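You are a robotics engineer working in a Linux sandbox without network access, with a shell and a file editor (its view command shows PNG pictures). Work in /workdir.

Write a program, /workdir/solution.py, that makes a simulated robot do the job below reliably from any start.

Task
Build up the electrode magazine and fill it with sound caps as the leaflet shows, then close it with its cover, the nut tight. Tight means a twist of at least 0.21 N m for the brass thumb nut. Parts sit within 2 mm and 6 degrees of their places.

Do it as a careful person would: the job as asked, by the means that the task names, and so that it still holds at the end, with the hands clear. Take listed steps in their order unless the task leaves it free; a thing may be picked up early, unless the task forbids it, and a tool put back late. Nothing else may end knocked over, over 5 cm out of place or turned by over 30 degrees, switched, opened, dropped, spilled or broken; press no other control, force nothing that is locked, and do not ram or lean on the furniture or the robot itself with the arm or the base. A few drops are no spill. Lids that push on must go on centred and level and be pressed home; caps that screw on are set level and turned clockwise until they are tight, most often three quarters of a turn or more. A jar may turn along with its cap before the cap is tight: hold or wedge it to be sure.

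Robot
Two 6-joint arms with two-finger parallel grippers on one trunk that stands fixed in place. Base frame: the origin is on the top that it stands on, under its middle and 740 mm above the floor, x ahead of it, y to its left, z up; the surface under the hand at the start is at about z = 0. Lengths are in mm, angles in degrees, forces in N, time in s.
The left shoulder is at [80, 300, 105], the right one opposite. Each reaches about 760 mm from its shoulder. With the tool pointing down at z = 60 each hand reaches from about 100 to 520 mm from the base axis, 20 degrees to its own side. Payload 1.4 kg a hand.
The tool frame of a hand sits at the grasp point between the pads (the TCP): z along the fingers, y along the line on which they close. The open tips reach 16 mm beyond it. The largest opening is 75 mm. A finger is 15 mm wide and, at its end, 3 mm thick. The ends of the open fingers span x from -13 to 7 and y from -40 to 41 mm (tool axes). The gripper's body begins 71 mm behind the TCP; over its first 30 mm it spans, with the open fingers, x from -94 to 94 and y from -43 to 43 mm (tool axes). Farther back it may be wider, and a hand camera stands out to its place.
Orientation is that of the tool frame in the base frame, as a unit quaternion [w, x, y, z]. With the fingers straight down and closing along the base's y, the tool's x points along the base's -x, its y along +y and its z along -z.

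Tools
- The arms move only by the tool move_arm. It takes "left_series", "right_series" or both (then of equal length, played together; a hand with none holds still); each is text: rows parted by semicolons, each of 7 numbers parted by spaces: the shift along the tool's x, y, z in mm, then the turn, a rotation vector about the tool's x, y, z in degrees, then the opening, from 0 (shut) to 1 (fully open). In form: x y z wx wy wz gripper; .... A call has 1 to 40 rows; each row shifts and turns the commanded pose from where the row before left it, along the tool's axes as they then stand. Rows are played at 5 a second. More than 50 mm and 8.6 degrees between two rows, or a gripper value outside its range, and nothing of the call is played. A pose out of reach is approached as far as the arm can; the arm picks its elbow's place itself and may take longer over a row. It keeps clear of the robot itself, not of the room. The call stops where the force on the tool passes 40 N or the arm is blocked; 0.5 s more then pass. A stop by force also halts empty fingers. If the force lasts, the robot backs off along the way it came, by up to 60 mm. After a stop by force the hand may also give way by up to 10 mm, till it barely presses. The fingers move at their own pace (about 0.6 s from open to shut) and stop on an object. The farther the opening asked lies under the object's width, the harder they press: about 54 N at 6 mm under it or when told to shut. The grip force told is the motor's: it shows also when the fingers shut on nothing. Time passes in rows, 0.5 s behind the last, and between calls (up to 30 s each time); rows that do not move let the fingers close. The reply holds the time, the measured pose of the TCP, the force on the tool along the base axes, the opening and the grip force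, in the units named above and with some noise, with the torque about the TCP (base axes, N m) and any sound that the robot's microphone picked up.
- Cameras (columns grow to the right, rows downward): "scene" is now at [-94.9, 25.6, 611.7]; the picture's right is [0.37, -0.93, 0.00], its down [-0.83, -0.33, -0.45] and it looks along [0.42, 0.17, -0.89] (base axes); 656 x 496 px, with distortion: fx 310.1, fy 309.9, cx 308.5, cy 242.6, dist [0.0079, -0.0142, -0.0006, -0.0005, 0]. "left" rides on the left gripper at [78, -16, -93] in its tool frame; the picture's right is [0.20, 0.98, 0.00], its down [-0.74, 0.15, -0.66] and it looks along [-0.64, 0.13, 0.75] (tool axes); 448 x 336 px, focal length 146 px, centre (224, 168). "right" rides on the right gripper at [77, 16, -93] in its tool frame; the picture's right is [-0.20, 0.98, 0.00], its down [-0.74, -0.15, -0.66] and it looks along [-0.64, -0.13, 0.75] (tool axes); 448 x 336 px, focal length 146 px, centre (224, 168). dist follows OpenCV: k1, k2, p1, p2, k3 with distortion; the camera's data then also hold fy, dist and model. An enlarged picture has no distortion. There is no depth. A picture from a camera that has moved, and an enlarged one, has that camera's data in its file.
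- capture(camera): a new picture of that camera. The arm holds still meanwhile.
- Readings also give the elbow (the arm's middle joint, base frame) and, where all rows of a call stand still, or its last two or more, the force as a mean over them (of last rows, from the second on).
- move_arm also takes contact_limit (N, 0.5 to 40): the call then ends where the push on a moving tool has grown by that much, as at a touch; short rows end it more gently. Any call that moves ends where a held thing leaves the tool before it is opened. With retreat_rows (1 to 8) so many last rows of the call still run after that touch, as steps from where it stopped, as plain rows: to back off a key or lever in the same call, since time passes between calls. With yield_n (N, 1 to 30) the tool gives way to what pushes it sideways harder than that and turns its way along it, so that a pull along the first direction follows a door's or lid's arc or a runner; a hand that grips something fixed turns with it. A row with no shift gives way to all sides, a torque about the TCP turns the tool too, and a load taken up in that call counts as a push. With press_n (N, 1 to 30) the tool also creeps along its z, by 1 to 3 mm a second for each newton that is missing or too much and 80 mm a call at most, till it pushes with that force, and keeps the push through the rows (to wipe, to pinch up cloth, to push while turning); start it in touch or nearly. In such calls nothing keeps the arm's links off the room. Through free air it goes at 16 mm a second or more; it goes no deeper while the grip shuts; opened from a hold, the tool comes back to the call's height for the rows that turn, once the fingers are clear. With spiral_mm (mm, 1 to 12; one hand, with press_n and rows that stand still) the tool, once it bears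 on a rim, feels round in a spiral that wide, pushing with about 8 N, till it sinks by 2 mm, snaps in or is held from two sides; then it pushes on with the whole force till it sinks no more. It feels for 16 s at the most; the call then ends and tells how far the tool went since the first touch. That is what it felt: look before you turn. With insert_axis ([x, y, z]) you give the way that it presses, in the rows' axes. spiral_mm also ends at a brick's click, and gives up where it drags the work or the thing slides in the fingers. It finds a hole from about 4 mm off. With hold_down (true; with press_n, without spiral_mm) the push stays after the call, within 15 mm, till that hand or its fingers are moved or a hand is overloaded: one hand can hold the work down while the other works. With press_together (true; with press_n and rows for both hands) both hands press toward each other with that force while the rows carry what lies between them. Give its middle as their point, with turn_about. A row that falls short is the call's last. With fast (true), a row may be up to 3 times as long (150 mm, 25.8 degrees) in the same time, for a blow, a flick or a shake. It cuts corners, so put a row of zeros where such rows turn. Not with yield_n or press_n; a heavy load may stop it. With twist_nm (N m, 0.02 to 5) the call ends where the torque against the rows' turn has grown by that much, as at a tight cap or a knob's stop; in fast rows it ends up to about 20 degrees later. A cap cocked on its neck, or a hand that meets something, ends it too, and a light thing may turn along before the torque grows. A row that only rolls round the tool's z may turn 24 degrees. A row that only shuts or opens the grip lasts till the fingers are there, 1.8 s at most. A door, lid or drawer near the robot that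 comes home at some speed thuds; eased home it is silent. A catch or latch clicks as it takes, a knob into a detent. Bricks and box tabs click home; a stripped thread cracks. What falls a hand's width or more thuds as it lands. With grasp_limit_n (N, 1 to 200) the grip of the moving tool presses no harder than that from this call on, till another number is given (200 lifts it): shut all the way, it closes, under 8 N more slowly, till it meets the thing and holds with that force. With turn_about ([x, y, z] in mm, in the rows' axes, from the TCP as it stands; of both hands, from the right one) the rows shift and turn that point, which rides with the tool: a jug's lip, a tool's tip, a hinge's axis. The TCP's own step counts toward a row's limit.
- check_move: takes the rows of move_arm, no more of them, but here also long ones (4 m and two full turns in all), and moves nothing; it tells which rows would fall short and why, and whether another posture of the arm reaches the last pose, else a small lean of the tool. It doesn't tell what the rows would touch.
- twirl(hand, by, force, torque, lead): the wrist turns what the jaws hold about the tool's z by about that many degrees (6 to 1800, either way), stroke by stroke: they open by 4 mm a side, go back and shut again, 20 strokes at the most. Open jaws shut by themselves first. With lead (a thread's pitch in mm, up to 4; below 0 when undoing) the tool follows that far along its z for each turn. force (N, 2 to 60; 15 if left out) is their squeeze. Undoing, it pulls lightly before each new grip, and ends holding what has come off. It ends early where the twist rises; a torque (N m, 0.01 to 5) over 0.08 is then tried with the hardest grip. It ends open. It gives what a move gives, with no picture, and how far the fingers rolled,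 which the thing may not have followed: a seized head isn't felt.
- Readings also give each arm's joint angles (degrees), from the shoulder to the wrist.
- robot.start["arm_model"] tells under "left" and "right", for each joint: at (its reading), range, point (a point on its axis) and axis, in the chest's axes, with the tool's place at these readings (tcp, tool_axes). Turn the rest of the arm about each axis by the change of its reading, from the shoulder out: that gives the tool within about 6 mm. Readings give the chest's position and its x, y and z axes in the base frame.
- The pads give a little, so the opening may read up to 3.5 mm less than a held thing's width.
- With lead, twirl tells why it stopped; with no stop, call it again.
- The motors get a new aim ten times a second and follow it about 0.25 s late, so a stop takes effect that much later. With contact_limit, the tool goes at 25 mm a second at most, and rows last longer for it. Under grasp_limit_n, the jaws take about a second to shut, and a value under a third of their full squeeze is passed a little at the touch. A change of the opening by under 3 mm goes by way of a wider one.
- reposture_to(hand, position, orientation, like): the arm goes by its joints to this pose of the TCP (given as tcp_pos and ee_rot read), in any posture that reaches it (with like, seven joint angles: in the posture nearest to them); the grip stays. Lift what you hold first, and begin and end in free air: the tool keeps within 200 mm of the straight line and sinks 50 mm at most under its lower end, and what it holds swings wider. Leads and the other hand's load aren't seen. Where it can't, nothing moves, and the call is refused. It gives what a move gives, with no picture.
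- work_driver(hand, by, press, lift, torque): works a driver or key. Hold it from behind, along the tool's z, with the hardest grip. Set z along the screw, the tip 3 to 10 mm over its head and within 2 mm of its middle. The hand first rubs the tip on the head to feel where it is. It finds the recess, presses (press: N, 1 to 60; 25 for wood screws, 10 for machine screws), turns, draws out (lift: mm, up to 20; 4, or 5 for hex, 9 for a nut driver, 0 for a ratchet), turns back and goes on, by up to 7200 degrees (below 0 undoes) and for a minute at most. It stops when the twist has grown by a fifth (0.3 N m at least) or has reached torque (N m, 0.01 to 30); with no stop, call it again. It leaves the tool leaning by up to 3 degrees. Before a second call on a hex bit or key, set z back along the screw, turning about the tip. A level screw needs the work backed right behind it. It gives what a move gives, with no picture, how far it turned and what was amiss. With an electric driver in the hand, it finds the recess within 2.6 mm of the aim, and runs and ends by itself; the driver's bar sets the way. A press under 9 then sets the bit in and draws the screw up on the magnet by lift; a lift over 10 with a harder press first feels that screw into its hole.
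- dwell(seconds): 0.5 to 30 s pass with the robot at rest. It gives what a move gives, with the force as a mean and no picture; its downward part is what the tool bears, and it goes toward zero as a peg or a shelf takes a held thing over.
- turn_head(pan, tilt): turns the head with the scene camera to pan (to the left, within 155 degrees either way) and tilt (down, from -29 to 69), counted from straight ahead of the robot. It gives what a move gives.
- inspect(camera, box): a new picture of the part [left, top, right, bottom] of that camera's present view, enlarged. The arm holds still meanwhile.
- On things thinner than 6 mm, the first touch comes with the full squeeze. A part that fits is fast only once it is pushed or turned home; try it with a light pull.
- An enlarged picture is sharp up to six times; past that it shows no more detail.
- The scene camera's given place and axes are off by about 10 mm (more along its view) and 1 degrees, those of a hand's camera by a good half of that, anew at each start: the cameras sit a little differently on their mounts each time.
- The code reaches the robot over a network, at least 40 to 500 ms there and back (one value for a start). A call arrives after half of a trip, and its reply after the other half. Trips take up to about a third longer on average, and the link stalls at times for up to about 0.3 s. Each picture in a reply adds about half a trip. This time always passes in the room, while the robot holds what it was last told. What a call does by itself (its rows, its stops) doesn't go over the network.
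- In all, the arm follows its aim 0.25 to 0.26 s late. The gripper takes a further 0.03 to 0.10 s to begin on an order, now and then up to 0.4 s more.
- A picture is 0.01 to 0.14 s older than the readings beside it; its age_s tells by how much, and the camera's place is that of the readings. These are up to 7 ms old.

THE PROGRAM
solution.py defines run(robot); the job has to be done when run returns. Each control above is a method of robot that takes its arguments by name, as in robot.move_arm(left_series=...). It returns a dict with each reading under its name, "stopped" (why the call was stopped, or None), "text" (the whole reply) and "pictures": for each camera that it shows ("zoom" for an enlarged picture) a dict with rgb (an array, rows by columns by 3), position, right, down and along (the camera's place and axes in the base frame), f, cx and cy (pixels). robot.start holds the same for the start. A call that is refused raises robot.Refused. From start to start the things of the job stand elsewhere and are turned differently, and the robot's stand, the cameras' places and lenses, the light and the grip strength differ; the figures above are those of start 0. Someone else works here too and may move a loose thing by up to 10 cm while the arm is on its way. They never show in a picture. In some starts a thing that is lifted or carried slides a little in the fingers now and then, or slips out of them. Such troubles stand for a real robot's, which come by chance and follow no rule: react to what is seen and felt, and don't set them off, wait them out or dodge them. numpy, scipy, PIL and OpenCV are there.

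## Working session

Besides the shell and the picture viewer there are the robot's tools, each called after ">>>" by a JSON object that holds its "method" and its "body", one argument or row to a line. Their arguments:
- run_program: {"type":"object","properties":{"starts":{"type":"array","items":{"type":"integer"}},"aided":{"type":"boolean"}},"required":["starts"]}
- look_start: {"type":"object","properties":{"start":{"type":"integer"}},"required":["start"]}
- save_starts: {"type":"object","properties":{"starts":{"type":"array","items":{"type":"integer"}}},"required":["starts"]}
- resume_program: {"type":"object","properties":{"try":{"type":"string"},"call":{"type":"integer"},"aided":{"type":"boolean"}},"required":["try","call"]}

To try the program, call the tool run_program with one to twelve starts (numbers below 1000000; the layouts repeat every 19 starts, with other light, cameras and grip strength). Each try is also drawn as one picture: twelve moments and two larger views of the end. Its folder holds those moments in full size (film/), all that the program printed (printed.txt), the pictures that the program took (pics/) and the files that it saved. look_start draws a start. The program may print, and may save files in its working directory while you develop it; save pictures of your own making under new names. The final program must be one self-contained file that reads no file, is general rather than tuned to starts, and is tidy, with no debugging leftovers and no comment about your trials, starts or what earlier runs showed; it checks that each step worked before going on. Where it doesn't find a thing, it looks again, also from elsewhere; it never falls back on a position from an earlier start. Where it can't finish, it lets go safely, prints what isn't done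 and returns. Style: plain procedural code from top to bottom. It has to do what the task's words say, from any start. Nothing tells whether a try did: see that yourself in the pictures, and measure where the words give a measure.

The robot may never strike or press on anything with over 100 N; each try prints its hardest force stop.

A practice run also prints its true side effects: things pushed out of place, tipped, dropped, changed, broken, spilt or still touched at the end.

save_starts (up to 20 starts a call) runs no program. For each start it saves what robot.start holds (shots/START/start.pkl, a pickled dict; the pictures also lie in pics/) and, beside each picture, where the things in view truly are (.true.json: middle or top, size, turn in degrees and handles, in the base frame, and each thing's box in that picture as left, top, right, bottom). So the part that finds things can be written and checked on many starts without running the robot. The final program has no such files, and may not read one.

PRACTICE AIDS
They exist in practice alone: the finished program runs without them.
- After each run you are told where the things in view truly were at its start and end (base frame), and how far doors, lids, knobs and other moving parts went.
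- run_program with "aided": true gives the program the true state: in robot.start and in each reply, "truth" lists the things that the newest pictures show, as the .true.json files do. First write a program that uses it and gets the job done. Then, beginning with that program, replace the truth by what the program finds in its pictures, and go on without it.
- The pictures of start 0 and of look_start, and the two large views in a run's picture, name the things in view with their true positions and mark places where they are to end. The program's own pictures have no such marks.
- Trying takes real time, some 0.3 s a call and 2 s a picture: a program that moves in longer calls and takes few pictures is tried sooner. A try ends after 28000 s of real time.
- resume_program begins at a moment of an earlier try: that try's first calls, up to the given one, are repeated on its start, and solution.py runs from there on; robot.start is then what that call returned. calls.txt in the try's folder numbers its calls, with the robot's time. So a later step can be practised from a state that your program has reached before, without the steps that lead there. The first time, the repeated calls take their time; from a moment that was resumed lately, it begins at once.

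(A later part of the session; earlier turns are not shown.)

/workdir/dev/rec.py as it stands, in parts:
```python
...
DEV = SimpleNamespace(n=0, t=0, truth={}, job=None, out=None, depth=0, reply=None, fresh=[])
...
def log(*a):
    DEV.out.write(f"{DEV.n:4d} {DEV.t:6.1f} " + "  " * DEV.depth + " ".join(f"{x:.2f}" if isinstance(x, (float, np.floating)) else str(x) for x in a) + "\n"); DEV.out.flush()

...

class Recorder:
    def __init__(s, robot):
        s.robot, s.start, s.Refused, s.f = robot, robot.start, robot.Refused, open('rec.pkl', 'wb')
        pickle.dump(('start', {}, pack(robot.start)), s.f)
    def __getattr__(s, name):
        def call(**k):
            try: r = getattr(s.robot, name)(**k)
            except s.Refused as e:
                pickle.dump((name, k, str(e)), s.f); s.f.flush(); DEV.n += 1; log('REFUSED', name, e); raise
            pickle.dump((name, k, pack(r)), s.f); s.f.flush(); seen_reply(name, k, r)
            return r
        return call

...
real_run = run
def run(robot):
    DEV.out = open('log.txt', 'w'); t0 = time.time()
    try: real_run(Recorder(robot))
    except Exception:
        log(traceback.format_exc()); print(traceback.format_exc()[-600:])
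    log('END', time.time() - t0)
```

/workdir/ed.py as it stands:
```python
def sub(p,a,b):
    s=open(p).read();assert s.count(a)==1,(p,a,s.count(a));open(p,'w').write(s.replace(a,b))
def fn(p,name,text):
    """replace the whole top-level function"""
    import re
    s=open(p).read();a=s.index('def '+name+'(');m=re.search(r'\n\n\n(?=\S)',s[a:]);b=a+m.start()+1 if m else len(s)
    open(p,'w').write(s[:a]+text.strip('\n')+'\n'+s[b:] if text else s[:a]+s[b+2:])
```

```bash
cd /workdir; cat src/p8_plan.py src/p9_handle.py
```

```text
# ---------------------------------------------------------------------------------------------
# Planning. A hold is the pose of a part in the tool's frame.
# ---------------------------------------------------------------------------------------------

WIDTH = {"copper": 16, "silver": 16, "red": 19, "nut": 32, "cover": 32, "carrier": 36}
GRIP_HEIGHT = {"copper": 7, "silver": 7, "red": 11.5, "nut": 7.5, "cover": 6, "carrier": 12}
ENTRY = {"copper": 9, "silver": 9, "red": 9, "nut": 11, "cover": 27, "carrier": 52}
PAD = np.array([0.0, 0.0, 11.0])
GRASP_GAP, RELEASE_GAP, HOVER = 13, 8, 45
TILTS = [(tilt, 0) for tilt in (0, -10, -20, -30, 8, 16, 24, 31, 37, 42, 46, 50)]
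FAR_TILTS = [(tilt, side * roll) for side in (-1, 1)
             for tilt, roll in ((52, 8), (54, 14), (56, 20), (58, 26), (61, 32), (64, 39), (68, 47))]


def lifted(hand, poses, rise):
    """Tool poses raised straight up, or, far out, swung up about the shoulder."""
    out = poses[..., :3, 3] - SHOULDER[hand]
    reach = length(out[..., :2])
    pivot = shift(*SHOULDER[hand]) @ turn(2, heading(out)) @ shift(*LINKS[1])
    swung = pivot @ turn(1, -rise / reach) @ np.linalg.inv(pivot) @ poses
    return np.where(np.asarray(reach > 490)[..., None, None], swung, shift(z=rise) @ poses)


def pose_costs(job, hand, poses, opening, rises):
    """How awkward each tool pose and the way up from it are; infinite if they can't be done."""
    balls = hand_balls(hand, opening)
    costs, good = np.full(len(poses), np.inf), np.arange(len(poses))
    room, gap, own = np.full((3, len(poses)), np.inf)
    for rise in rises[::-1]:
        tools = lifted(hand, poses[good], rise)
        q = rough_joints(job, hand, tools)
        room[good] = np.minimum(room[good], joint_room(q) / DEG)
        reached = room[good] > 0.5
        good, q, centres = good[reached], q[reached], place(tools[reached], balls[:, :3])
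        above = ground_gap(job, centres, balls[:, 3] + 2 * (balls[:, 3] > 10))
        own[good] = np.minimum(own[good], own_gap(hand, q, centres, balls[:, 3]))
        gap[good] = np.min([gap[good], clearance(job, centres, balls[:, 3] + 3 * (balls[:, 3] > 10)), 3 * above,
                            clearance(job, link_balls(hand, q)[:, 5:], 48), own[good] + 25], 0)
        good = good[gap[good] > 0.5]
    costs[good] = 20 / (room[good] + 4) + 16 / (gap[good] + 0.5) + np.maximum(12 - own[good], 0) / 3
    return costs


def squared_hold(hold, kind):
    """A hold as the shut fingers make it: centred between the pads and in line with them."""
    upright = turn(1, np.arctan2(hold[0, 2], hold[2, 2]))
    if kind == "carrier":
        upright = upright @ turn(2, heading((np.linalg.inv(upright) @ hold)[:3, 0]))
    return shift(*place(hold, [12 * UP])[0] * [1, 0, 1]) @ upright @ shift(z=-12)


def grasp_poses(hand, thing):
    """Tool poses in which a part might be gripped, with a cost of each."""
    kind, pose = thing.kind, thing.pose
    if is_lying(pose):
        yaws, tilts = heading(pose[:3, 2]) + np.array([0, np.pi]), [(tilt, 0) for tilt in range(-35, 51, 5)]
        centre = place(pose, [(16 if kind == "red" else 9.5) * UP])[0]
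        lowest = centre[2] - 5
    else:
        yaws = heading(pose[:3, 3] - SHOULDER[hand]) + DEG * np.arange(0, 360, 10)
        tilts = TILTS + FAR_TILTS * (kind != "carrier")
        centre, lowest = pose[:3, 3], pose[2, 3] + GRIP_HEIGHT[kind]
    yaw, tilt, roll = np.array([(yaw, *DEG * np.array(pair)) for yaw in yaws for pair in tilts]).T
    tools = tool_turn(yaw, tilt, roll)
    tips = np.vstack([finger_points(FINGER_HULLS[0][:4], WIDTH[kind] + GRASP_GAP, side) for side in (-1, 1)])
    tools[:, :2, 3] = centre[:2] - tools[:, :2, :3] @ PAD
    tools[:, 2, 3] = lowest - place(tools, tips)[..., 2].min(1) - np.minimum(12 * np.abs(roll), 4 - (kind == "cover") * 3)
    return tools, (tilt / (25 * DEG)) ** 2 * (not is_lying(pose)) + np.abs(roll) / (2 * DEG)


def seat_options(job, hand, kind, hold, seat, slack=0):
    """Poses of a part on its seat that the hand can bring about, with their costs."""
    if abs(np.arctan2(hold[0, 2], -hold[2, 2])) > ((2 if kind == "nut" else 32) + slack) * DEG:
        return seat[None], np.array([np.inf])
    goals = seat @ turn(2, DEG * np.arange(0, 1 if kind == "carrier" else 360, 15))
    tools = goals @ np.linalg.inv(hold)
    costs = pose_costs(job, hand, tools, WIDTH[kind] + RELEASE_GAP, (2, 15, ENTRY[kind] + 18))
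    return goals, costs + np.nan_to_num(rough_joints(job, hand, tools)[:, 5]) ** 2


def free_spots(job, thing, server):
    """Places on the plain top where a part may be set down, with a cost of each."""
    gaps = np.min([distance_to(~job.plain), *job.room.values()], 0) - STEPS[thing.kind][0][0]
    points, gaps = MAP_POINTS[::12, ::12].reshape(-1, 3), gaps[::12, ::12].ravel()
    reach = length((points - SHOULDER[server])[:, :2])
    costs = (100 / np.clip(gaps, 1, 70) + np.maximum(np.abs(reach - 310) - 80, 0) / 12
             + length(points - job.fixed["housing"][:3, 3]) / 300)
    usable = (gaps > 12) & (points[:, 0] > 90) & (length(points - thing.pose[:3, 3] * [1, 1, 0]) > 60 * (not is_lying(thing.pose)))
    return points[usable], costs[usable]


def relay_options(job, hand, thing, hold, spots):
    """Poses in which a held part can be set down on its foot, upright or nearly, with their costs."""
    points, spot_costs = spots
    spot_costs = spot_costs + np.maximum(length((points - SHOULDER[hand])[:, :2]) - 560, 0) / 10
    best = np.argsort(spot_costs)[:120:6]
    leans = [0] if thing.kind == "carrier" else [0, -8, 8, -15, 15, -21, 21]
    index, yaw, tip = (grid.ravel() for grid in np.meshgrid(best, DEG * np.arange(0, 360, 20), DEG * np.array(leans)))
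    goals = turn(2, yaw) @ turn(1, tip)
    goals[:, :3, 3] = points[index] + np.outer(STEPS[thing.kind][0][0] * np.abs(np.sin(tip)), UP)
    tilts = np.pi - lean(goals @ np.linalg.inv(hold))
    costs = spot_costs[index] + (tip / (7 * DEG)) ** 2
    possible = tilts < 53 * DEG
    goals, costs = goals[possible], costs[possible]
    return goals, costs + pose_costs(job, hand, goals @ np.linalg.inv(hold), WIDTH[thing.kind] + RELEASE_GAP, (0, HOVER))


def plan_grasp(job, thing, seat):
    """The hand and tool pose with which to take a part: for its seat if possible, else for a relay."""
    map_room(job, thing)
    server = min(SIDE, key=lambda hand: length(seat[:3, 3] - SHOULDER[hand]))
    spots, grasps, plans = free_spots(job, thing, server), [], []
    for hand in SIDE:
        tools, costs = grasp_poses(hand, thing)
        costs += pose_costs(job, hand, tools, WIDTH[thing.kind] + GRASP_GAP, (0, 15, HOVER))
        for failed, width in job.failed_grasps:
            costs += 40 * np.exp(-(length(step_between(failed, tools) / POSE_UNITS) / width) ** 2)
        grasps += [(costs[index], hand, tools[index]) for index in np.flatnonzero(costs < np.inf)]
    tried = set()
    for cost, hand, tool in sorted(grasps, key=lambda grasp: grasp[0]):
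        hold = squared_hold(np.linalg.inv(tool) @ thing.pose, thing.kind)
        alike = (hand, *np.round(hold[:3, :3], 2).ravel())
        if alike in tried or (plans and cost > min(plan[0] for plan in plans)):
            continue
        tried.add(alike)
        onward = seat_options(job, hand, thing.kind, hold, seat)[1].min()
        if onward == np.inf and len(spots[0]) and (not plans or cost + 14 < min(plan[0] for plan in plans)):
            onward = 12 + relay_options(job, hand, thing, hold, spots)[1].min(initial=np.inf)
        if onward < np.inf:
            plans.append((cost + onward + 1.5 * (hand != server), hand, tool))
    return min(plans, key=lambda plan: plan[0])[1:] if plans else None


def held_balls(job, hand):
    arm = job.arms[hand]
    if arm.part is None:
        return np.zeros((0, 4))
    radius = STEPS[arm.part.kind][0][0]
    rim = np.vstack([circle(share * (radius - 6), 6 * UP, 16)[:, :3] for share in (0.5, 1)])
    return np.column_stack([place(hold_of(job, hand), rim), np.full(len(rim), 7)])


def hold_of(job, hand):
    return camera_mount(job, hand) @ job.arms[hand].seen


def path_gap(job, hand, path):
    """The least gap to things along a path of joint readings, counted larger near its ends."""
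    arm = job.arms[hand]
    q = np.vstack([np.linspace(a, b, 30) for a, b in zip([arm.q] + path, path)])
    tools = true_tool(hand, job.errors, q, np.array([0, 9, 5.5, 0.7, 0, 0]), 0)
    balls = np.vstack([hand_balls(hand, max(arm.opening, arm.grip * FULL_OPENING)), held_balls(job, hand)])
    centres = place(tools, balls[:, :3])
    gaps = np.min([clearance(job, centres, balls[:, 3]), ground_gap(job, centres, balls[:, 3]),
                   clearance(job, link_balls(hand, q)[:, 5:], 48), own_gap(hand, q, centres, balls[:, 3]) + 10], 0)
    from_ends = np.minimum(*(length(tools[:, :3, 3] - tools[end, :3, 3]) for end in (0, -1)))
    return (gaps + np.maximum(16 - from_ends / 2, 0)).min()


def raised_joints(hand, q, rise):
    reach = length((forward(hand, q)[:3, 3] - SHOULDER[hand])[:2])
    return q - rise / max(reach, 250) * np.eye(6)[1]


def folded_joints(q):
    return FOLDED + q * [1, 0, 0, 0, 0, 0]


def travel(job, hand, goal, opening=None, onward=()):
    """Go to joint readings by the simplest way that keeps clear of things, if the way onward is open too."""
    q = job.arms[hand].q
    paths = [[goal]] + [[raised_joints(hand, q, rise), raised_joints(hand, goal, rise), goal] for rise in (45, 90)]
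    paths += [[raised_joints(hand, q, 60), folded_joints(q), folded_joints(goal), raised_joints(hand, goal, 60), goal]]
    if job.arms[hand].parked:
        paths = [paths[-1][1:]]
    gaps = np.array([min(path_gap(job, hand, path), 18) - 0.1 * index for index, path in enumerate(paths)])
    for index in np.argsort(-gaps):
        if gaps[index] > min(gaps.max() - 1, 6) and is_allowed(job, hand, paths[index] + list(onward), opening):
            job.arms[hand].parked = False
            return follow(job, hand, paths[index], opening, rest=2)
    return False


def park(job, hand):
    arm = job.arms[hand]
    if not arm.parked:
        goal = PARKED * [SIDE[hand], 1, 1, 1, 1, 1]
        arm.parked = follow(job, hand, [raised_joints(hand, arm.q, 60), folded_joints(arm.q), folded_joints(goal), goal])
    return arm.parked


# ---------------------------------------------------------------------------------------------
# Looking with a hand's camera, picking up, setting down and putting in
# ---------------------------------------------------------------------------------------------

def body_points(kind, pose):
    """Points round a part, each step of it in its own array."""
    bottoms = [0] + [top for _, top in STEPS[kind]]
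    return [place(pose, np.vstack([circle(radius, height * UP, 20)[:, :3] for height in (bottom, top)]))
            for (radius, top), bottom in zip(STEPS[kind], bottoms)]


def look(job, hand, points, margin=8):
    view = snap(job, hand, points, margin)
    hide_gripper(job, view)
    return view


def look_at_magazine(job, hand, view=None, tries=3000):
    """Measure where the hand is against the housing, or against the carrier once that is in."""
    arm = job.arms[hand]
    name = "carrier" if "carrier" in job.fixed else "housing"
    extent = circle(72, 8 * UP, 16)[:, :3] if name == "carrier" else np.vstack([PLATE_CORNERS, SPINDLE_TOP * UP])
    view = view or look(job, hand, place(job.fixed[name], extent), 8 if arm.known else 40)
    to_camera = np.linalg.inv(camera_pose(view, job.errors))
    in_front = [(thing.kind, to_camera @ thing.pose) for thing in job.seated if thing.kind in RING_KINDS]
    for kind, pose in in_front:
        hide(view, place(pose, np.vstack([circle(STEPS[kind][0][0], z * UP, 12)[:, :3] for z in (9, 21)])), 2)
    if arm.part is not None:
        for points in body_points(arm.part.kind, arm.seen)[arm.part.kind == "cover":]:
            hide(view, points)
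    return find(job, view, name, None, 0.4, tries=tries)


def calibrate(job, hand):
    """Learn an arm's errors from its fingers and from views of the magazine out of unlike postures."""
    arm, centre = job.arms[hand], job.fixed["housing"][:3, 3] + 25 * UP
    yaw, tilt, roll, distance = (grid.ravel() for grid in np.meshgrid(
        heading(centre - SHOULDER[hand]) + DEG * np.arange(-60, 61, 20), DEG * np.arange(-10, 46, 11),
        DEG * np.array([-50, 0, 50]), (210, 260, 330)))
    tools = tool_turn(yaw, tilt, roll)
    tools[:, :3, 3] = centre - tools[:, :3, :3] @ MOUNT[hand][:3, 3] - distance[:, None] * (tools[:, :3, :3] @ [-0.24, 0, 0.97])
    map_room(job)
    balls, q = hand_balls(hand, FULL_OPENING), rough_joints(job, hand, tools)
    centres = place(tools, balls[:, :3])
    usable = ((joint_room(q) > 6 * DEG) & (clearance(job, centres, balls[:, 3]) > 45)
              & (own_gap(hand, q, centres, balls[:, 3]) > 30))
    q, distance = q[usable], distance[usable]
    worth, seen = -np.abs(q[:, 4:]).sum(1) - np.abs(distance - 260) / 100, []
    for _ in range(10):
        goal = q[np.argmax(worth)]
        if not travel(job, hand, goal, FULL_OPENING):
            return False
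        if not seen:
            find_fingers(job, snap(job, hand, place(tool_pose(job, hand), open_fingers_outline(FULL_OPENING)[:, :3]), 10))
        seen.append((goal, look_at_magazine(job, hand, tries=3000 if arm.known else 15000) is not None))
        arm.known = sum(found for _, found in seen) >= 2
        if sum(found for _, found in seen) >= 6:
            break
        worth = np.min([length((q - other) * [2, 2, 2, 1, 1, 0.6]) for other, _ in seen], 0) - distance / 400
    return arm.known


def look_at_part(job, hand, thing, doubt):
    """Measure a loose part anew. With a large doubt, whether it stands or lies is asked anew too."""
    view = look(job, hand, np.vstack(body_points(thing.kind, thing.pose) + [middle(thing) + 3 * doubt * np.array(
        [[1, 1, 0], [1, -1, 0], [-1, 1, 0], [-1, -1, 0]])]))
    if thing.kind in RING_KINDS and doubt > 2:
        fit = find_resting(job, view, thing.kind, job.head[:3, 3], middle(thing), 0.35, doubt)
    else:
        spread = on_the_top(thing.pose, doubt, 1.5 if thing.kind == "carrier" else 0.01)
        if is_lying(thing.pose):
            centre = shift(*middle(thing)) @ turn(2, heading(thing.pose[:3, 2]))
            spread = spread_about(thing.pose, centre, [doubt, doubt, 0.7, 0.01, 4, 4])
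        fit = find(job, view, thing.kind, [(thing.pose, spread)], 0.35)
    if fit:
        thing.pose = fit.found
    return fit


def look_at_held(job, hand, doubt=1.0):
    """Measure how the held part sits before the hand's camera."""
    arm, hold = job.arms[hand], hold_of(job, hand)
    kind = arm.part.kind
    view = look(job, hand, np.vstack(body_points(kind, tool_pose(job, hand) @ hold)), 6)
    sigmas = np.array([1.3, 0.5, 1.3, 0.7, 2.5, 0.7]) * doubt
    spread = spread_about(hold, shift(*PAD), sigmas)
    fits = search(view, lambda eye: outline_of(kind, eye), [(arm.seen, spread, 0)])
    if fits and fits[0].support > 0.3:
        arm.seen = fits[0].pose
    return fits[0] if fits and fits[0].support > 0.3 else None


def is_holding(job, hand):
    arm = job.arms[hand]
    return -4.5 < arm.opening - WIDTH[arm.part.kind] < 5


def move_tool(job, hand, pose, rises, opening=None, stride=15.0):
    """Move through a tool pose raised by each of some heights."""
    path = [exact_joints(job, hand, lifted(hand, pose, rise)) for rise in rises]
    return joint_room(np.array(path)).min() > -2 * DEG and follow(job, hand, path, opening, stride, 2, True)


def pick(job, hand, thing, grasp):
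    """Take a part with a planned tool pose. Tells 'held', 'moved' (plan anew) or 'lost'."""
    arm, planned, opening = job.arms[hand], thing.pose, WIDTH[thing.kind] + GRASP_GAP
    if not travel(job, hand, rough_joints(job, hand, lifted(hand, grasp, HOVER)), opening + 8, [rough_joints(job, hand, grasp)]):
        job.failed_grasps.append((grasp, 20))
        return "moved"
    if not look_at_part(job, hand, thing, 6):
        return "lost"
    if is_lying(planned) != is_lying(thing.pose) or np.abs(planned - thing.pose)[:3, 2].max() > 0.3:
        return "moved"
    if length((planned - thing.pose)[:3, 3]) > 12:
        return "moved"
    for rises in ((30, 16), (8, 0), (0,), (0,)):
        twist = heading(thing.pose[:3, 2]) - heading(planned[:3, 2]) if is_lying(planned) else 0.0
        tool = shift(*place(thing.pose, [10 * UP])[0]) @ turn(2, twist) @ shift(*-place(planned, [10 * UP])[0]) @ grasp
        miss = step_between(tool, tool_pose(job, hand))[:3]
        if np.all(np.abs(miss) < [1.5, 2.5, 1.5]):
            break
        if not move_tool(job, hand, tool, rises, opening) or not look_at_part(job, hand, thing, 2):
            move_tool(job, hand, tool, (HOVER,))
            return "lost"
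    arm.part = thing
    arm.seen = np.linalg.inv(camera_mount(job, hand)) @ squared_hold(np.linalg.inv(tool_pose(job, hand)) @ thing.pose, thing.kind)
    job.loose = [other for other in job.loose if other is not thing]
    follow(job, hand, [], 0.0, rest=2)
    if is_holding(job, hand) and move_tool(job, hand, tool, (12, HOVER)) and is_holding(job, hand):
        if look_at_held(job, hand, 1.5):
            return "held"
    return "lost"


def let_go(job, hand, rise=HOVER):
    arm = job.arms[hand]
    opening = WIDTH[arm.part.kind] + RELEASE_GAP
    follow(job, hand, [], opening, rest=2)
    arm.part = None
    return move_tool(job, hand, tool_pose(job, hand), (12, 25, rise))


def set_down(job, hand, seat):
    """Set the held part on a free place from where it is easier to take."""
    arm = job.arms[hand]
    thing, hold = arm.part, hold_of(job, hand)
    server = min(SIDE, key=lambda hand: length(seat[:3, 3] - SHOULDER[hand]))
    goals, costs = relay_options(job, hand, thing, hold, free_spots(job, thing, server))
    if not np.isfinite(costs).any():
        return False
    goal = goals[np.argmin(costs)]
    tool = goal @ np.linalg.inv(hold)
    if not (travel(job, hand, rough_joints(job, hand, lifted(hand, tool, HOVER)))
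            and move_tool(job, hand, tool, (20, 8, -0.5))):
        return False
    thing.pose = shift(*goal[:2, 3]) @ turn(2, heading(goal[:3, 0]))
    job.loose.append(thing)
    return let_go(job, hand)


def held_offset(job, hand, seat):
    """Where the foot of the held part is, in the frame of a seat."""
    return (np.linalg.inv(seat) @ tool_pose(job, hand) @ hold_of(job, hand))[:3, 3]


def line_up(job, hand, goal_of, tolerance):
    """Bring the held part over the mouth of its seat, so that the shoulder alone can lower it in."""
    entry = ENTRY[job.arms[hand].part.kind]

    def tool(rise):
        return goal_of() @ shift(z=rise) @ np.linalg.inv(hold_of(job, hand))

    if not travel(job, hand, rough_joints(job, hand, tool(entry + 20)), onward=[rough_joints(job, hand, tool(2))]):
        return False
    for _ in range(3):
        if not (look_at_magazine(job, hand) and look_at_held(job, hand)):
            return False
        mouth = exact_joints(job, hand, tool(entry - 2))
        if not follow(job, hand, [raised_joints(hand, mouth, rise) for rise in (16, 8)], stride=15, rest=2, learn=True):
            return False
        for _ in range(3):
            look_at_magazine(job, hand)
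            if aim(job, hand, hold_of(job, hand)[:3, 3], place(goal_of(), [(entry - 2) * UP])[0], tolerance) < 1.6 * tolerance:
                break
        planned = hold_of(job, hand)
        if look_at_held(job, hand) and length((hold_of(job, hand) - planned)[:3, 3]) < 0.8:
            return True
    return False


def put_in(job, hand, goal_of):
    """Lower the held part into its seat, still holding it."""
    kind = job.arms[hand].part.kind
    for _ in range(4):
        if not line_up(job, hand, goal_of, 0.7 if kind in RING_KINDS else 1.0):
            return False
        lower(job, hand, hold_of(job, hand)[:3, 3], goal_of()[2, 3] + ENTRY[kind] - 7)
        look_at_magazine(job, hand)
        if kind not in RING_KINDS and held_offset(job, hand, goal_of())[2] < ENTRY[kind] - 3:
            move_tool(job, hand, goal_of() @ np.linalg.inv(hold_of(job, hand)), np.linspace(ENTRY[kind] - 9, 0, 4), stride=9)
            lower(job, hand, hold_of(job, hand)[:3, 3], goal_of()[2, 3])
            look_at_magazine(job, hand)
        if look_at_held(job, hand) and held_offset(job, hand, goal_of())[2] < (4.5 if kind in RING_KINDS else 2.5):
            return True
        move_tool(job, hand, goal_of() @ np.linalg.inv(hold_of(job, hand)), np.linspace(10, ENTRY[kind] + 15, 3))
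    return False
```

```bash
cd /workdir; cat src/pa_nut.py; cat lg.sh ev.py; cat play.py; cat t36.py; cat t35.py; ls
```

```text
# ---------------------------------------------------------------------------------------------
# Screwing on the nut
# ---------------------------------------------------------------------------------------------

NUT_HOLD = shift(z=16 + GRIP_HEIGHT["nut"]) @ turn(1, np.pi)
NUT_SEAT = DISH_FLOOR + 41
TIGHT_READING = 0.5  # N m; the wrist's own friction makes up 0.1 to 0.15 of it


def nut_pose(job, yaw, height):
    return job.fixed["housing"] @ shift(z=height) @ turn(2, yaw)


def stroke_yaws(job, hand):
    """The longest run of headings through which the hand can turn the nut clockwise."""
    yaws = -DEG * np.arange(0, 720, 10)
    tools = nut_pose(job, yaws, NUT_SEAT) @ np.linalg.inv(NUT_HOLD)
    possible = np.isfinite(pose_costs(job, hand, tools, WIDTH["nut"] + 16, (2, 15)))
    return yaws[largest_part(possible & (np.abs(rough_joints(job, hand, tools)[:, 5]) < 108 * DEG))]


def turn_hand(job, hand, yaws, height, hold, stride=5.0, **limits):
    path = [exact_joints(job, hand, nut_pose(job, yaw, height) @ np.linalg.inv(hold)) for yaw in yaws]
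    return follow(job, hand, path, stride=stride, rest=2, **limits)


def nut_height(job, hand):
    """Height of the held nut's foot above the work top, or None if it isn't seen on the spindle."""
    if look_at_magazine(job, hand) and look_at_held(job, hand):
        offset = held_offset(job, hand, job.fixed["housing"])
        if length(offset[:2]) < 3:
            return offset[2]
    return None


def start_thread(job, hand, yaws):
    """Set the nut on the spindle and turn it, lightly pressed, until it holds against a pull."""
    for _ in range(5):
        if not line_up(job, hand, lambda: nut_pose(job, yaws[0], NUT_SEAT), 0.5):
            return False
        lower(job, hand, hold_of(job, hand)[:3, 3], SPINDLE_TOP - 5)
        height = nut_height(job, hand)
        if height and height < SPINDLE_TOP - 0.5:
            turn_hand(job, hand, yaws, height - 6, hold_of(job, hand), twist_nm=0.45)
        yaw = heading((np.linalg.inv(job.fixed["housing"]) @ tool_pose(job, hand) @ hold_of(job, hand))[:3, 0])
        turn_hand(job, hand, [yaw], SPINDLE_TOP + 5, hold_of(job, hand))
        height = nut_height(job, hand)
        if height and height < SPINDLE_TOP - 2:
            return turn_hand(job, hand, [yaw], height, hold_of(job, hand))
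    return False


def regrip_nut(job, hand, yaws, height):
    """Open the fingers, turn them back to the start of a stroke and shut them on the nut again."""
    arm = job.arms[hand]
    done = [heading((np.linalg.inv(nut_pose(job, yaw, 0)) @ tool_pose(job, hand) @ NUT_HOLD)[:3, 0]) for yaw in yaws]
    follow(job, hand, [], WIDTH["nut"] + 18, rest=2)
    part, arm.part = arm.part, None
    turn_hand(job, hand, yaws[np.argmin(np.abs(done))::-1], height + 1, NUT_HOLD, 15.0)
    look_at_magazine(job, hand)
    aim(job, hand, NUT_HOLD[:3, 3], nut_pose(job, 0, height)[:3, 3], 1.5)
    lower(job, hand, NUT_HOLD[:3, 3], height + 0.5)
    follow(job, hand, [], 0.0, rest=2)
    arm.part = part
    arm.seen = np.linalg.inv(tool_pose(job, hand) @ camera_mount(job, hand)) @ nut_pose(job, yaws[0], height)
    return is_holding(job, hand)


def twist_felt(job, hand):
    """The twist that the hand puts on what it holds, as a mean of some readings."""
    torques = [note(job, job.robot.dwell(seconds=0.5))[hand + "_torque"] for _ in range(3)]
    return np.mean(torques, 0) @ -forward(hand, job.arms[hand].q)[:3, 2]


def screw_on(job, hand):
    """Run the held nut down stroke by stroke. Returns the last twist once it is down and tight, else None."""
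    yaws = stroke_yaws(job, hand)
    if len(yaws) < 5 or not start_thread(job, hand, yaws):
        return None
    height = nut_height(job, hand) or SPINDLE_TOP - 5
    for _ in range(400 // len(yaws)):
        if not regrip_nut(job, hand, yaws, height):
            continue
        if not turn_hand(job, hand, yaws, height - 1, hold_of(job, hand), twist_nm=0.35):
            regrip_nut(job, hand, yaws, height)
            for yaw in yaws[0] - DEG * np.arange(3, 31, 3):
                turn_hand(job, hand, [yaw], height - 1, hold_of(job, hand))
                twist = twist_felt(job, hand)
                if twist > TIGHT_READING:
                    return twist if (nut_height(job, hand) or height) < NUT_SEAT + 1.5 else None
        height = nut_height(job, hand) or height
    return None
#!/bin/bash
# lg.sh RUN first last : compact log
awk -v a=$2 -v b=$3 '$1>=a && $1<=b' /workdir/runs/$1/log.txt | sed 's/sup \([0-9.]*\) surp \([0-9]*\)[.0-9]* n [0-9]* \[[^]]*\]/\1 s\2/; s/look_at_magazine/mag/; s/look_at_held/held/; s/look_at_part/part/; s/ \+/ /g; s/\.0\([],]\)/\1/g; s/ yaw [-0-9.]*//; s/ F \[[^]]*\]//' | cut -c1-${4:-170}
import sys,re,glob,collections
# ev.py RUNNO [starts] : one-line story of each try
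for d in sorted(glob.glob(f'/workdir/runs/{sys.argv[1]}_start*'),key=lambda d:int(d.split('start')[-1])):
    if len(sys.argv)>2 and d.split('start')[-1] not in sys.argv[2:]: continue
    out=[];kind='';tries=0
    for l in open(d+'/log.txt'):
        w=l.split()
        if len(w)<3 or not w[0].isdigit(): 
            if 'Error' in l: out.append(l.strip()[:100])
            continue
        n,e=w[0],' '.join(w[2:])
        if e.startswith('plan_grasp'): 
            kind=w[4][:3] if w[4]!='carrier' else 'CAR';tries=0
            if e.endswith('none'): out.append(f'NOPLAN-{kind}')
        elif e=='survey': out.append(f'SURVEY@{n}')
        elif e.startswith('pick ->') and 'held' not in e: out.append(f'{w[-1]}-{kind}@{n}')
        elif e.startswith('line_up ->'):
            tries+=1
            if 'False' in e: out.append(f'NOLINE@{n}')
        elif e.startswith('put_in ->'): out.append(f'{kind}{"" if tries==1 else "*"+str(tries)+"@"+n}' if 'True' in e else f'NOPUT-{kind}@{n}')
        elif e.startswith('set_down ->'): out.append('r' if 'True' in e else f'NOSET@{n}')
        elif e.startswith('screw_on ->'): out.append('NUT='+w[-1])
        elif e.startswith('start_thread ->'): out.append(f'thread{tries}'+('' if 'True' in e else 'FAIL'))
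        elif e.startswith('STOPPED') and 'torque grew' not in e: out.append(('SLIP' if 'left the tool' in e else 'FORCE' if 'force' in e else 'STOP')+f'-{kind}@{n}')
        elif e.startswith('MOVE_ARM'): out.append(f'REACH@{n}')
        elif e.startswith('SOUND'): out.append(f'SOUND@{n}')
        elif e.startswith('calibrate -> False'): out.append(f'NOCAL@{n}')
        elif e.startswith('NOTE'): out.append('_'.join(w[3:])[:30]+f'@{n}')
        elif e.startswith('END'): out.append(f'END n={n} t={w[1]} wall={w[-1]}')
    s=[];
    for o in out:
        b=o.split('@')[0]
        if s and s[-1][0]==b: s[-1][2]+=1
        else: s.append([b,o,1])
    t=' '.join(o+(f'x{c}' if c>1 else '') for b,o,c in s)
    print(d.split('start')[-1],':',t if len(t)<1100 else t[:800]+' ... '+t[-300:])
"""play.py RUNDIR : offline replay of a recorded try with the solution.py of that try (or SRC=path). Gives load(), PLAY."""
import pickle,cv2,numpy as np,sys,os,io
def load(d):
    R=[];f=open(d+'/rec.pkl','rb')
    while True:
        try: R.append(pickle.load(f))
        except Exception: break
    return R
def unpack(r):
    r=dict(r);r['pictures']={k:dict(p,rgb=cv2.imdecode(p['rgb'],1)) for k,p in r['pictures'].items()};return r
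class Stop(BaseException): pass
class Player:
    class Refused(Exception): pass
    def __init__(s,R,G,upto=1e9): s.R=R;s.G=G;s.start=unpack(R[0][2]);s.i=0;s.upto=upto
    def __getattr__(s,name):
        def call(**k):
            s.i+=1
            if s.i>=len(s.R) or s.i>s.upto: raise Stop()
            n,kk,r=s.R[s.i]
            if n!=name: print('DIVERGED at',s.i,n,name);raise Stop()
            if isinstance(r,str): s.G['DEV'].n+=1;raise s.Refused(r)
            r=unpack(r);s.G['seen_reply'](name,k,r);return r
        return call
def setup(d,src=None,out=None):
    G={'__name__':'sol'};p=src or d+'/solution.py';exec(compile(open(p).read(),p,'exec'),G)
    G['DEV'].out=out or io.StringIO();return G,load(d)
def go(G,R,upto=1e9):
    try: G['real_run'](Player(R,G,upto))
    except Stop: pass
    return G['DEV'].job
def overlay(G,store):
    """Keep (call number, view, outline, fits) of every search."""
    f=G['search']
    def g(view,outline,priors,*a,**k):
        r=f(view,outline,priors,*a,**k);store.append((G['DEV'].n,view,outline,priors,r));return r
    G['search']=g
def draw(G,item,scale=1,prior=False):
    n,view,outline,priors,fits=item
    im=cv2.resize(np.ascontiguousarray(np.clip(view.image*np.where(view.clear[...,None]>0,1,.7),0,255)[:,:,::-1]).astype(np.uint8),None,fx=scale,fy=scale,interpolation=cv2.INTER_CUBIC)
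    for pose,col in ([(priors[0][0],(255,0,255))] if prior or not fits else [])+[(f.pose,(0,255,0)) for f in fits[:1]]:
        rows=G['visible_rows'](view,outline,pose)
        for u,v in G['projected'](view,rows,pose)[0]: cv2.circle(im,(int((u+.5)*scale*16-8),int((v+.5)*scale*16-8)),12,col,-1,cv2.LINE_AA,4)
    cv2.putText(im,f"{n} "+(f"{fits[0].support:.2f}" if fits else ''),(4,16),0,.5,(0,255,255),1,cv2.LINE_AA);return im
def grid(ims,cols,path='/workdir/pics/a.png'):
    h=max(i.shape[0] for i in ims);w=max(i.shape[1] for i in ims);ims=[np.pad(i,((0,h-i.shape[0]),(0,w-i.shape[1]),(0,0))) for i in ims]
    while len(ims)%cols: ims.append(0*ims[0])
    cv2.imwrite(path,np.vstack([np.hstack(ims[i:i+cols]) for i in range(0,len(ims),cols)]))
if __name__=='__main__':
    # play.py RUN first last [cols] [scale]: overlays of the searches between these calls
    d='/workdir/runs/'+sys.argv[1];a,b=int(sys.argv[2]),int(sys.argv[3]);G,R=setup(d);S=[];overlay(G,S)
    try: go(G,R,b)
    except Exception as e: print('EXC',repr(e))
    S=[s for s in S if a<=s[0]<=b];print(len(S))
    grid([draw(G,s,float(sys.argv[5]) if len(sys.argv)>5 else 1) for s in S],int(sys.argv[4]) if len(sys.argv)>4 else 4)
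from play import *
import play,pickle
def load(d,n):
    R=[];f=open(d+'/rec.pkl','rb')
    for _ in range(n+2): R.append(pickle.load(f))
    return R
run,upto=sys.argv[1],int(sys.argv[2])
play.load=lambda d:load(d,upto)
G,R=play.setup('/workdir/runs/'+run);S=[]
f=G['look_at_held']
def g(job,hand,*a):
    V=[];s0=G['search']
    def s1(view,*a,**k): V.append(view);return s0(view,*a,**k)
    G['search']=s1;r=f(job,hand,*a);G['search']=s0
    V[0].blurred={}
    S.append((G['DEV'].n,job.arms[hand].part.kind,V[0],np.linalg.inv(G['camera_pose'](V[0],job.errors))@job.fixed['housing'],r and r.pose,G['camera_mount'](job,hand)));return r
G['look_at_held']=g
go(G,R,upto)
pickle.dump(S,open(f'held_{run}.pkl','wb'));print(len(S))
exec(open('/workdir/lib.py').read())
S=pickle.load(open('nutviews.pkl','rb'))[1:]
Z=65+1.25/360*np.array([1810,1605,1400,1195,990,785,580,375,375,170,135,100,65,20,0][:len(S)])
Z[:9]=65+1.25/360*(205*np.arange(8,-1,-1)+205)
for r,b,bore in ((15.9,0.01,4.2),(15.75,0.5,4.3),(15.7,0.5,4.3),(15.75,0.4,4.2),(15.8,0.5,4.2),(15.8,0.6,None)):
    prof=[(8.5,0),(9,0.5),(9,6),(r-b,6),(r,6+b),(r,18-b),(r-b,18)]
    ol=lambda e:np.vstack([turned_outline(prof,e)]+([circle(bore,18*UP,16,-1)] if bore else []))
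    E=[]
    for (n,v,H,fit),z in zip(S,Z):
        T=H@shift(z=z);sp=np.diag((POSE_UNITS*[2,2,2,.7,.7,.01])**2);f=refine(v,ol,T,T,sp,4)
        d=f.pose[:3,3]-T[:3,3];E.append([d@T[:3,3]/length(T[:3,3]),(np.linalg.inv(H)@f.pose)[2,3]-z,f.support])
    print(r,b,bore,np.mean(E,0),np.std(E,0))
__pycache__
build.sh
cal1.pkl
cal3.pkl
dev
ed.py
ev.py
held_025_start0.pkl
held_025_start11.pkl
housing.pkl
hviews.pkl
hviews2.pkl
items.pkl
lg.sh
lib.py
mkstate.py
nutviews.pkl
pics
play.py
plot.py
prep.pkl
replay.py
runs
scenefix.pkl
selfcol.pkl
sheet.py
shots
show.py
solution.py
src
src_bak_s5
start0
t1.py
t10.py
t11.py
t12.py
t13.py
t14.py
t15.py
t16.py
t17.py
t18.py
t19.py
t2.py
t20.py
t21.py
t22.py
t23.py
t24.py
t25.py
t26.py
t27.py
t28.py
t29.py
t3.py
t30.py
t31.py
t32.py
t33.py
t34.py
t35.py
t36.py
t37.py
t4.py
t5.py
t6.py
t7.py
t8.py
t9.py
tab.py
```

```bash
cd /workdir; python - <<'E'
from ed import *
sub('dev/rec.py',"""        def call(**k):
            try: r""","""        def call(**k):
            if DEV.n > DEV.cap or time.time() - DEV.t0 > DEV.wall: raise Capped()
            try: r""")
sub('dev/rec.py',"class Recorder:","class Capped(BaseException): pass\nDEV.cap, DEV.wall = 1900, 2300\n\nclass Recorder:")
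sub('dev/rec.py',"t0 = time.time()\n    try: real_run(Recorder(robot))\n","t0 = DEV.t0 = time.time()\n    try: real_run(Recorder(robot))\n    except Capped: log('NOTE capped')\n")
E
tail -12 dev/rec.py; python ev.py 025 | cut -c1-900; df -h /workdir | tail -1; du -sh runs
```

```text
    traced(_n, None, lambda r, *a, **k: (r,))
traced('turn_hand', None, lambda r, job, hand, *a, **k: (r, DEV.reply.get(hand + '_torque'), 'q6', job.arms[hand].q[5] / DEG))
traced('travel', None, lambda r, *a, **k: None if r else (r,))

real_run = run
def run(robot):
    DEV.out = open('log.txt', 'w'); t0 = DEV.t0 = time.time()
    try: real_run(Recorder(robot))
    except Capped: log('NOTE capped')
    except Exception:
        log(traceback.format_exc()); print(traceback.format_exc()[-600:])
    log('END', time.time() - t0)
0 : SURVEY@4 CAR red rx20 NOPUT-cop@509 r SURVEY@516 rx8 NOPUT-cop@763 r SURVEY@769 rx2 cop rx12 NOPUT-cop@1233 r SURVEY@1239 r NOPUT-cop@1461 r SURVEY@1467 rx4 cop rx74 FORCE-cop@2987 rx24 NOPUT-cop@3436 END n=3436 t=4007.7 wall=5098.66
2 : SURVEY@4 CAR lost-red@83 SURVEY@84 red rx68 cop rx135 cop rx60 cop rx3 NOPUT-cop@4736 r SURVEY@4742 rx11 NOPUT-cop@5164 r SURVEY@5170 rx6 cop*4@5534 rx5 cop*2@5718 cop r sil*2@5862 r sil*3@5975 sil lost-sil@6024 SURVEY@6025 lost-sil@6054 END n=6054 t=7368.2 wall=8947.82
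3 : SURVEY@4 CAR red rx56 NOPUT-cop@1144 r SURVEY@1150 rx3 NOPUT-cop@1341 r SURVEY@1347 rx11 NOPUT-cop@1635 r SURVEY@1641 rx58 cop rx74 cop*3@3984 rx56 cop rx194 REACH@8510 FORCE-cop@8518 cop*2@8534 rx36 cop rx360 cop moved-sil@15206 silx2 lost-sil@15296 SURVEY@15297 lost-sil@15333 END n=15333 t=19842.1 wall=23917.76
5 : SURVEY@4 CAR lost-red@121 SURVEY@122 red rx246 NOPUT-cop@4316 r SURVEY@4322 rx2 lost-cop@4433 SURVEY@4434 NOPUT-cop@4603 r SURVEY@4610 rx4 NOPUT-cop@4958 END n=4958 t=6931.2 wall=7909.05
11 : SURVEY@4 CAR red rx16 cop*2@429 NOPUT-cop@505 r SURVEY@511 rx12 NOPUT-cop@812 r SURVEY@818 rx3 cop rx4 cop rx4 cop rx17 NOPUT-cop@1585 r SURVEY@1591 rx30 cop r NOPUT-cop@2425 r SURVEY@2431 rx19 NOPUT-cop@2942 END n=2942 t=4349.8 wall=5587.81
13 : SURVEY@4 NOCAL@72 SURVEY@73 lost-CAR@104 SURVEY@106 CAR red rx409 FORCE-cop@7836 rx63 cop*2@8852 rx626
16 : SURVEY@4 CAR red r lost-cop@153 SURVEY@154 rx228 cop rx62 cop*2@4988 rx2 cop rx2 cop*2@5219 cop*3@5302 FORCE-cop@5314 lost-cop@5316 SURVEY@5317 rx407 NOLINE@11956 NOPUT-cop@11956 r SURVEY@11962 rx2 cop lost-sil@12081 SURVEY@12082 lost-sil@12120 END n=12120 t=13993.4 wall=17517.95
18 : SURVEY@4 CAR red rx183 copx2 rx96 cop*2@4706 rx74 cop rx2 cop cop*2@6168 lost-sil@6173 SURVEY@6175 lost-sil@6235 SURVEY@6237 lost-sil@6301 SURVEY@6303 lost-sil@6361 SURVEY@6363 lost-sil@6423 END n=6423 t=8002.0 wall=9620.16
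/dev/vda        252G   13G   69G  16% /
11G	runs
```

```bash
cd /workdir; ./lg.sh 025_start13 0 125 200; echo; ./lg.sh 025_start16 120 160 200
```

```text
 4 14.6 survey
 64 66.1 survey -> True housing [ 317.3 -234.5 -0. ] carrier [137 -30 13] 1.00; cover [229 208 8] 1.00; copper [ 296 -416 15] 0.85; copper [ 437 -341 11] 0.83; copper [ 469 -220 11] 0.82; copper [ 485
 64 66.1 plan_grasp -> carrier [137.2 -29.8 12.5] lean 0.00 right tilt 0.00 q [ 65.2 3.8 123.3 52.9 0. 101.2]
 64 66.1 calibrate right
 67 76.5 find_fingers -> True
 68 76.5 mag -> 0.76 s1
 71 80.8 mag -> 0.57 s7
 72 80.8 CHECK_MOVE ["right hand would fall short: row 13, 14, 15, 16, 17, 34, 35, 36, 37, 38, 39, 40 (row 13: the arm would meet the robot's body; short by 3.0 mm and 3.0 degrees; another posture of 
 72 80.8 travel -> False
 72 80.8 calibrate -> False zero [ 0. -0.4 0.8 1.5 -2. -2.4] base [11.6 2.2 0.7 -0.2 -0.2 0.2] mount [ 0.6 -3.7 6.2 -0.5 -0.3 -0.3]
 73 89.9 survey
 100 109.5 survey -> True housing [ 317.3 -234.5 -0. ] carrier [137 -30 13] 1.00; cover [228 208 8] 1.00; copper [ 296 -416 15] 0.85; copper [ 495 -355 11] 0.81; copper [ 437 -341 11] 0.81; copper [ 4
 100 109.5 plan_grasp -> carrier [136.8 -30. 12.5] lean 0.00 right tilt 0.00 q [ 67.1 2.8 124. 51. 1.8 105.6]
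 100 109.5 pick right
 104 122.2 part -> none carrier [136.8 -30. 12.5] lean 0.00 true [105, 45, 13] tilt 0
 104 122.2 pick -> lost
 106 133.7 survey

 122 137.2 mag -> 0.63 s2 rel [59.5 0.2 50.8] lean 0.64 open 17.50 true [350, -201, 62] tilt 2
 123 137.2 held -> 0.53 s0 rel [60. -0.1 51.2] lean 0.81 open 17.50 true [351, -201, 62] tilt 2
 125 139.1 mag -> 0.67 s2 rel [58.1 0.2 33.9] lean 1.18 open 17.50 true [351, -201, 45] tilt 1
 125 139.1 aim -> 0.33
 126 139.1 held -> 0.62 s0 rel [58.3 0.1 34. ] lean 0.87 open 17.50 true [351, -201, 45] tilt 1
 126 139.1 line_up -> True
 129 143.2 lower -> 1.21
 130 143.2 mag -> 0.65 s0 rel [58.8 0. 27.1] lean 0.36 open 17.50 true [351, -201, 39] tilt 1
 131 143.2 held -> 0.46 s1 rel [59.9 -0.9 27.9] lean 1.59 open 17.50 true [351, -201, 39] tilt 1
 131 143.2 put_in -> True
 131 143.2 let_go right
 133 146.5 move_tool -> True [12 25 45] miss [-0.9 -0.7 -0.2]
 133 146.5 let_go -> True
 133 146.5 seat_part -> True
 133 146.5 plan_grasp -> copper [ 486.2 -351.4 15. ] lean 0.00 right tilt 16.00 q [ -8. 29.4 88.4 48. -13.6 -49.7]
 133 146.5 pick right
 136 149.4 part -> 0.66 s0 copper [ 490.1 -352.1 15. ] lean 0.01 true [486, -351, 15] tilt 0
 137 151.5 move_tool -> True [30 16] miss [-0.7 -1.6 2.7]
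 138 151.5 part -> 0.55 s0 copper [ 489.7 -352.4 15. ] lean 0.01 true [486, -351, 15] tilt 0
 139 153.3 move_tool -> True [8 0] miss [ 0.2 -1.2 1.6]
 140 153.3 part -> 0.50 s0 copper [ 490.4 -352. 15. ] lean 0.01 true [486, -351, 15] tilt 0
 141 154.8 move_tool -> True [0] miss [-0.8 -1.5 0.8]
 142 154.8 part -> 0.48 s0 copper [ 489.6 -352.6 15. ] lean 0.01 true [486, -351, 15] tilt 0
 144 158.2 move_tool -> True [12 45] miss [-0.7 0. -0.9]
 145 158.2 held -> 0.72 s3 rel [ 70.8 202.2 49.8] lean 1.67 open 14.50 true [486, -351, 56] tilt 1
 145 158.2 pick -> held
 145 158.2 seat_part right
 145 158.2 set_down right
 148 164.1 move_tool -> True [20. 8. -0.5] miss [-2.9 -3.8 2.2]
 148 164.1 let_go right
 150 167.3 move_tool -> True [12 25 45] miss [1.2 1. 1.4]
 150 167.3 let_go -> True
 150 167.3 set_down -> True
 150 167.3 seat_part -> True
 150 167.3 plan_grasp -> copper [525.7 -98.4 11. ] lean 0.00 right tilt 16.00 q [ 23.7 47.5 59.7 53.6 -6.8 -18.6]
 150 167.3 pick right
 153 170.8 part -> none copper [525.7 -98.4 11. ] lean 0.00 true [567, -82, 11] tilt 0
 153 170.8 pick -> lost
 154 178.9 survey
```

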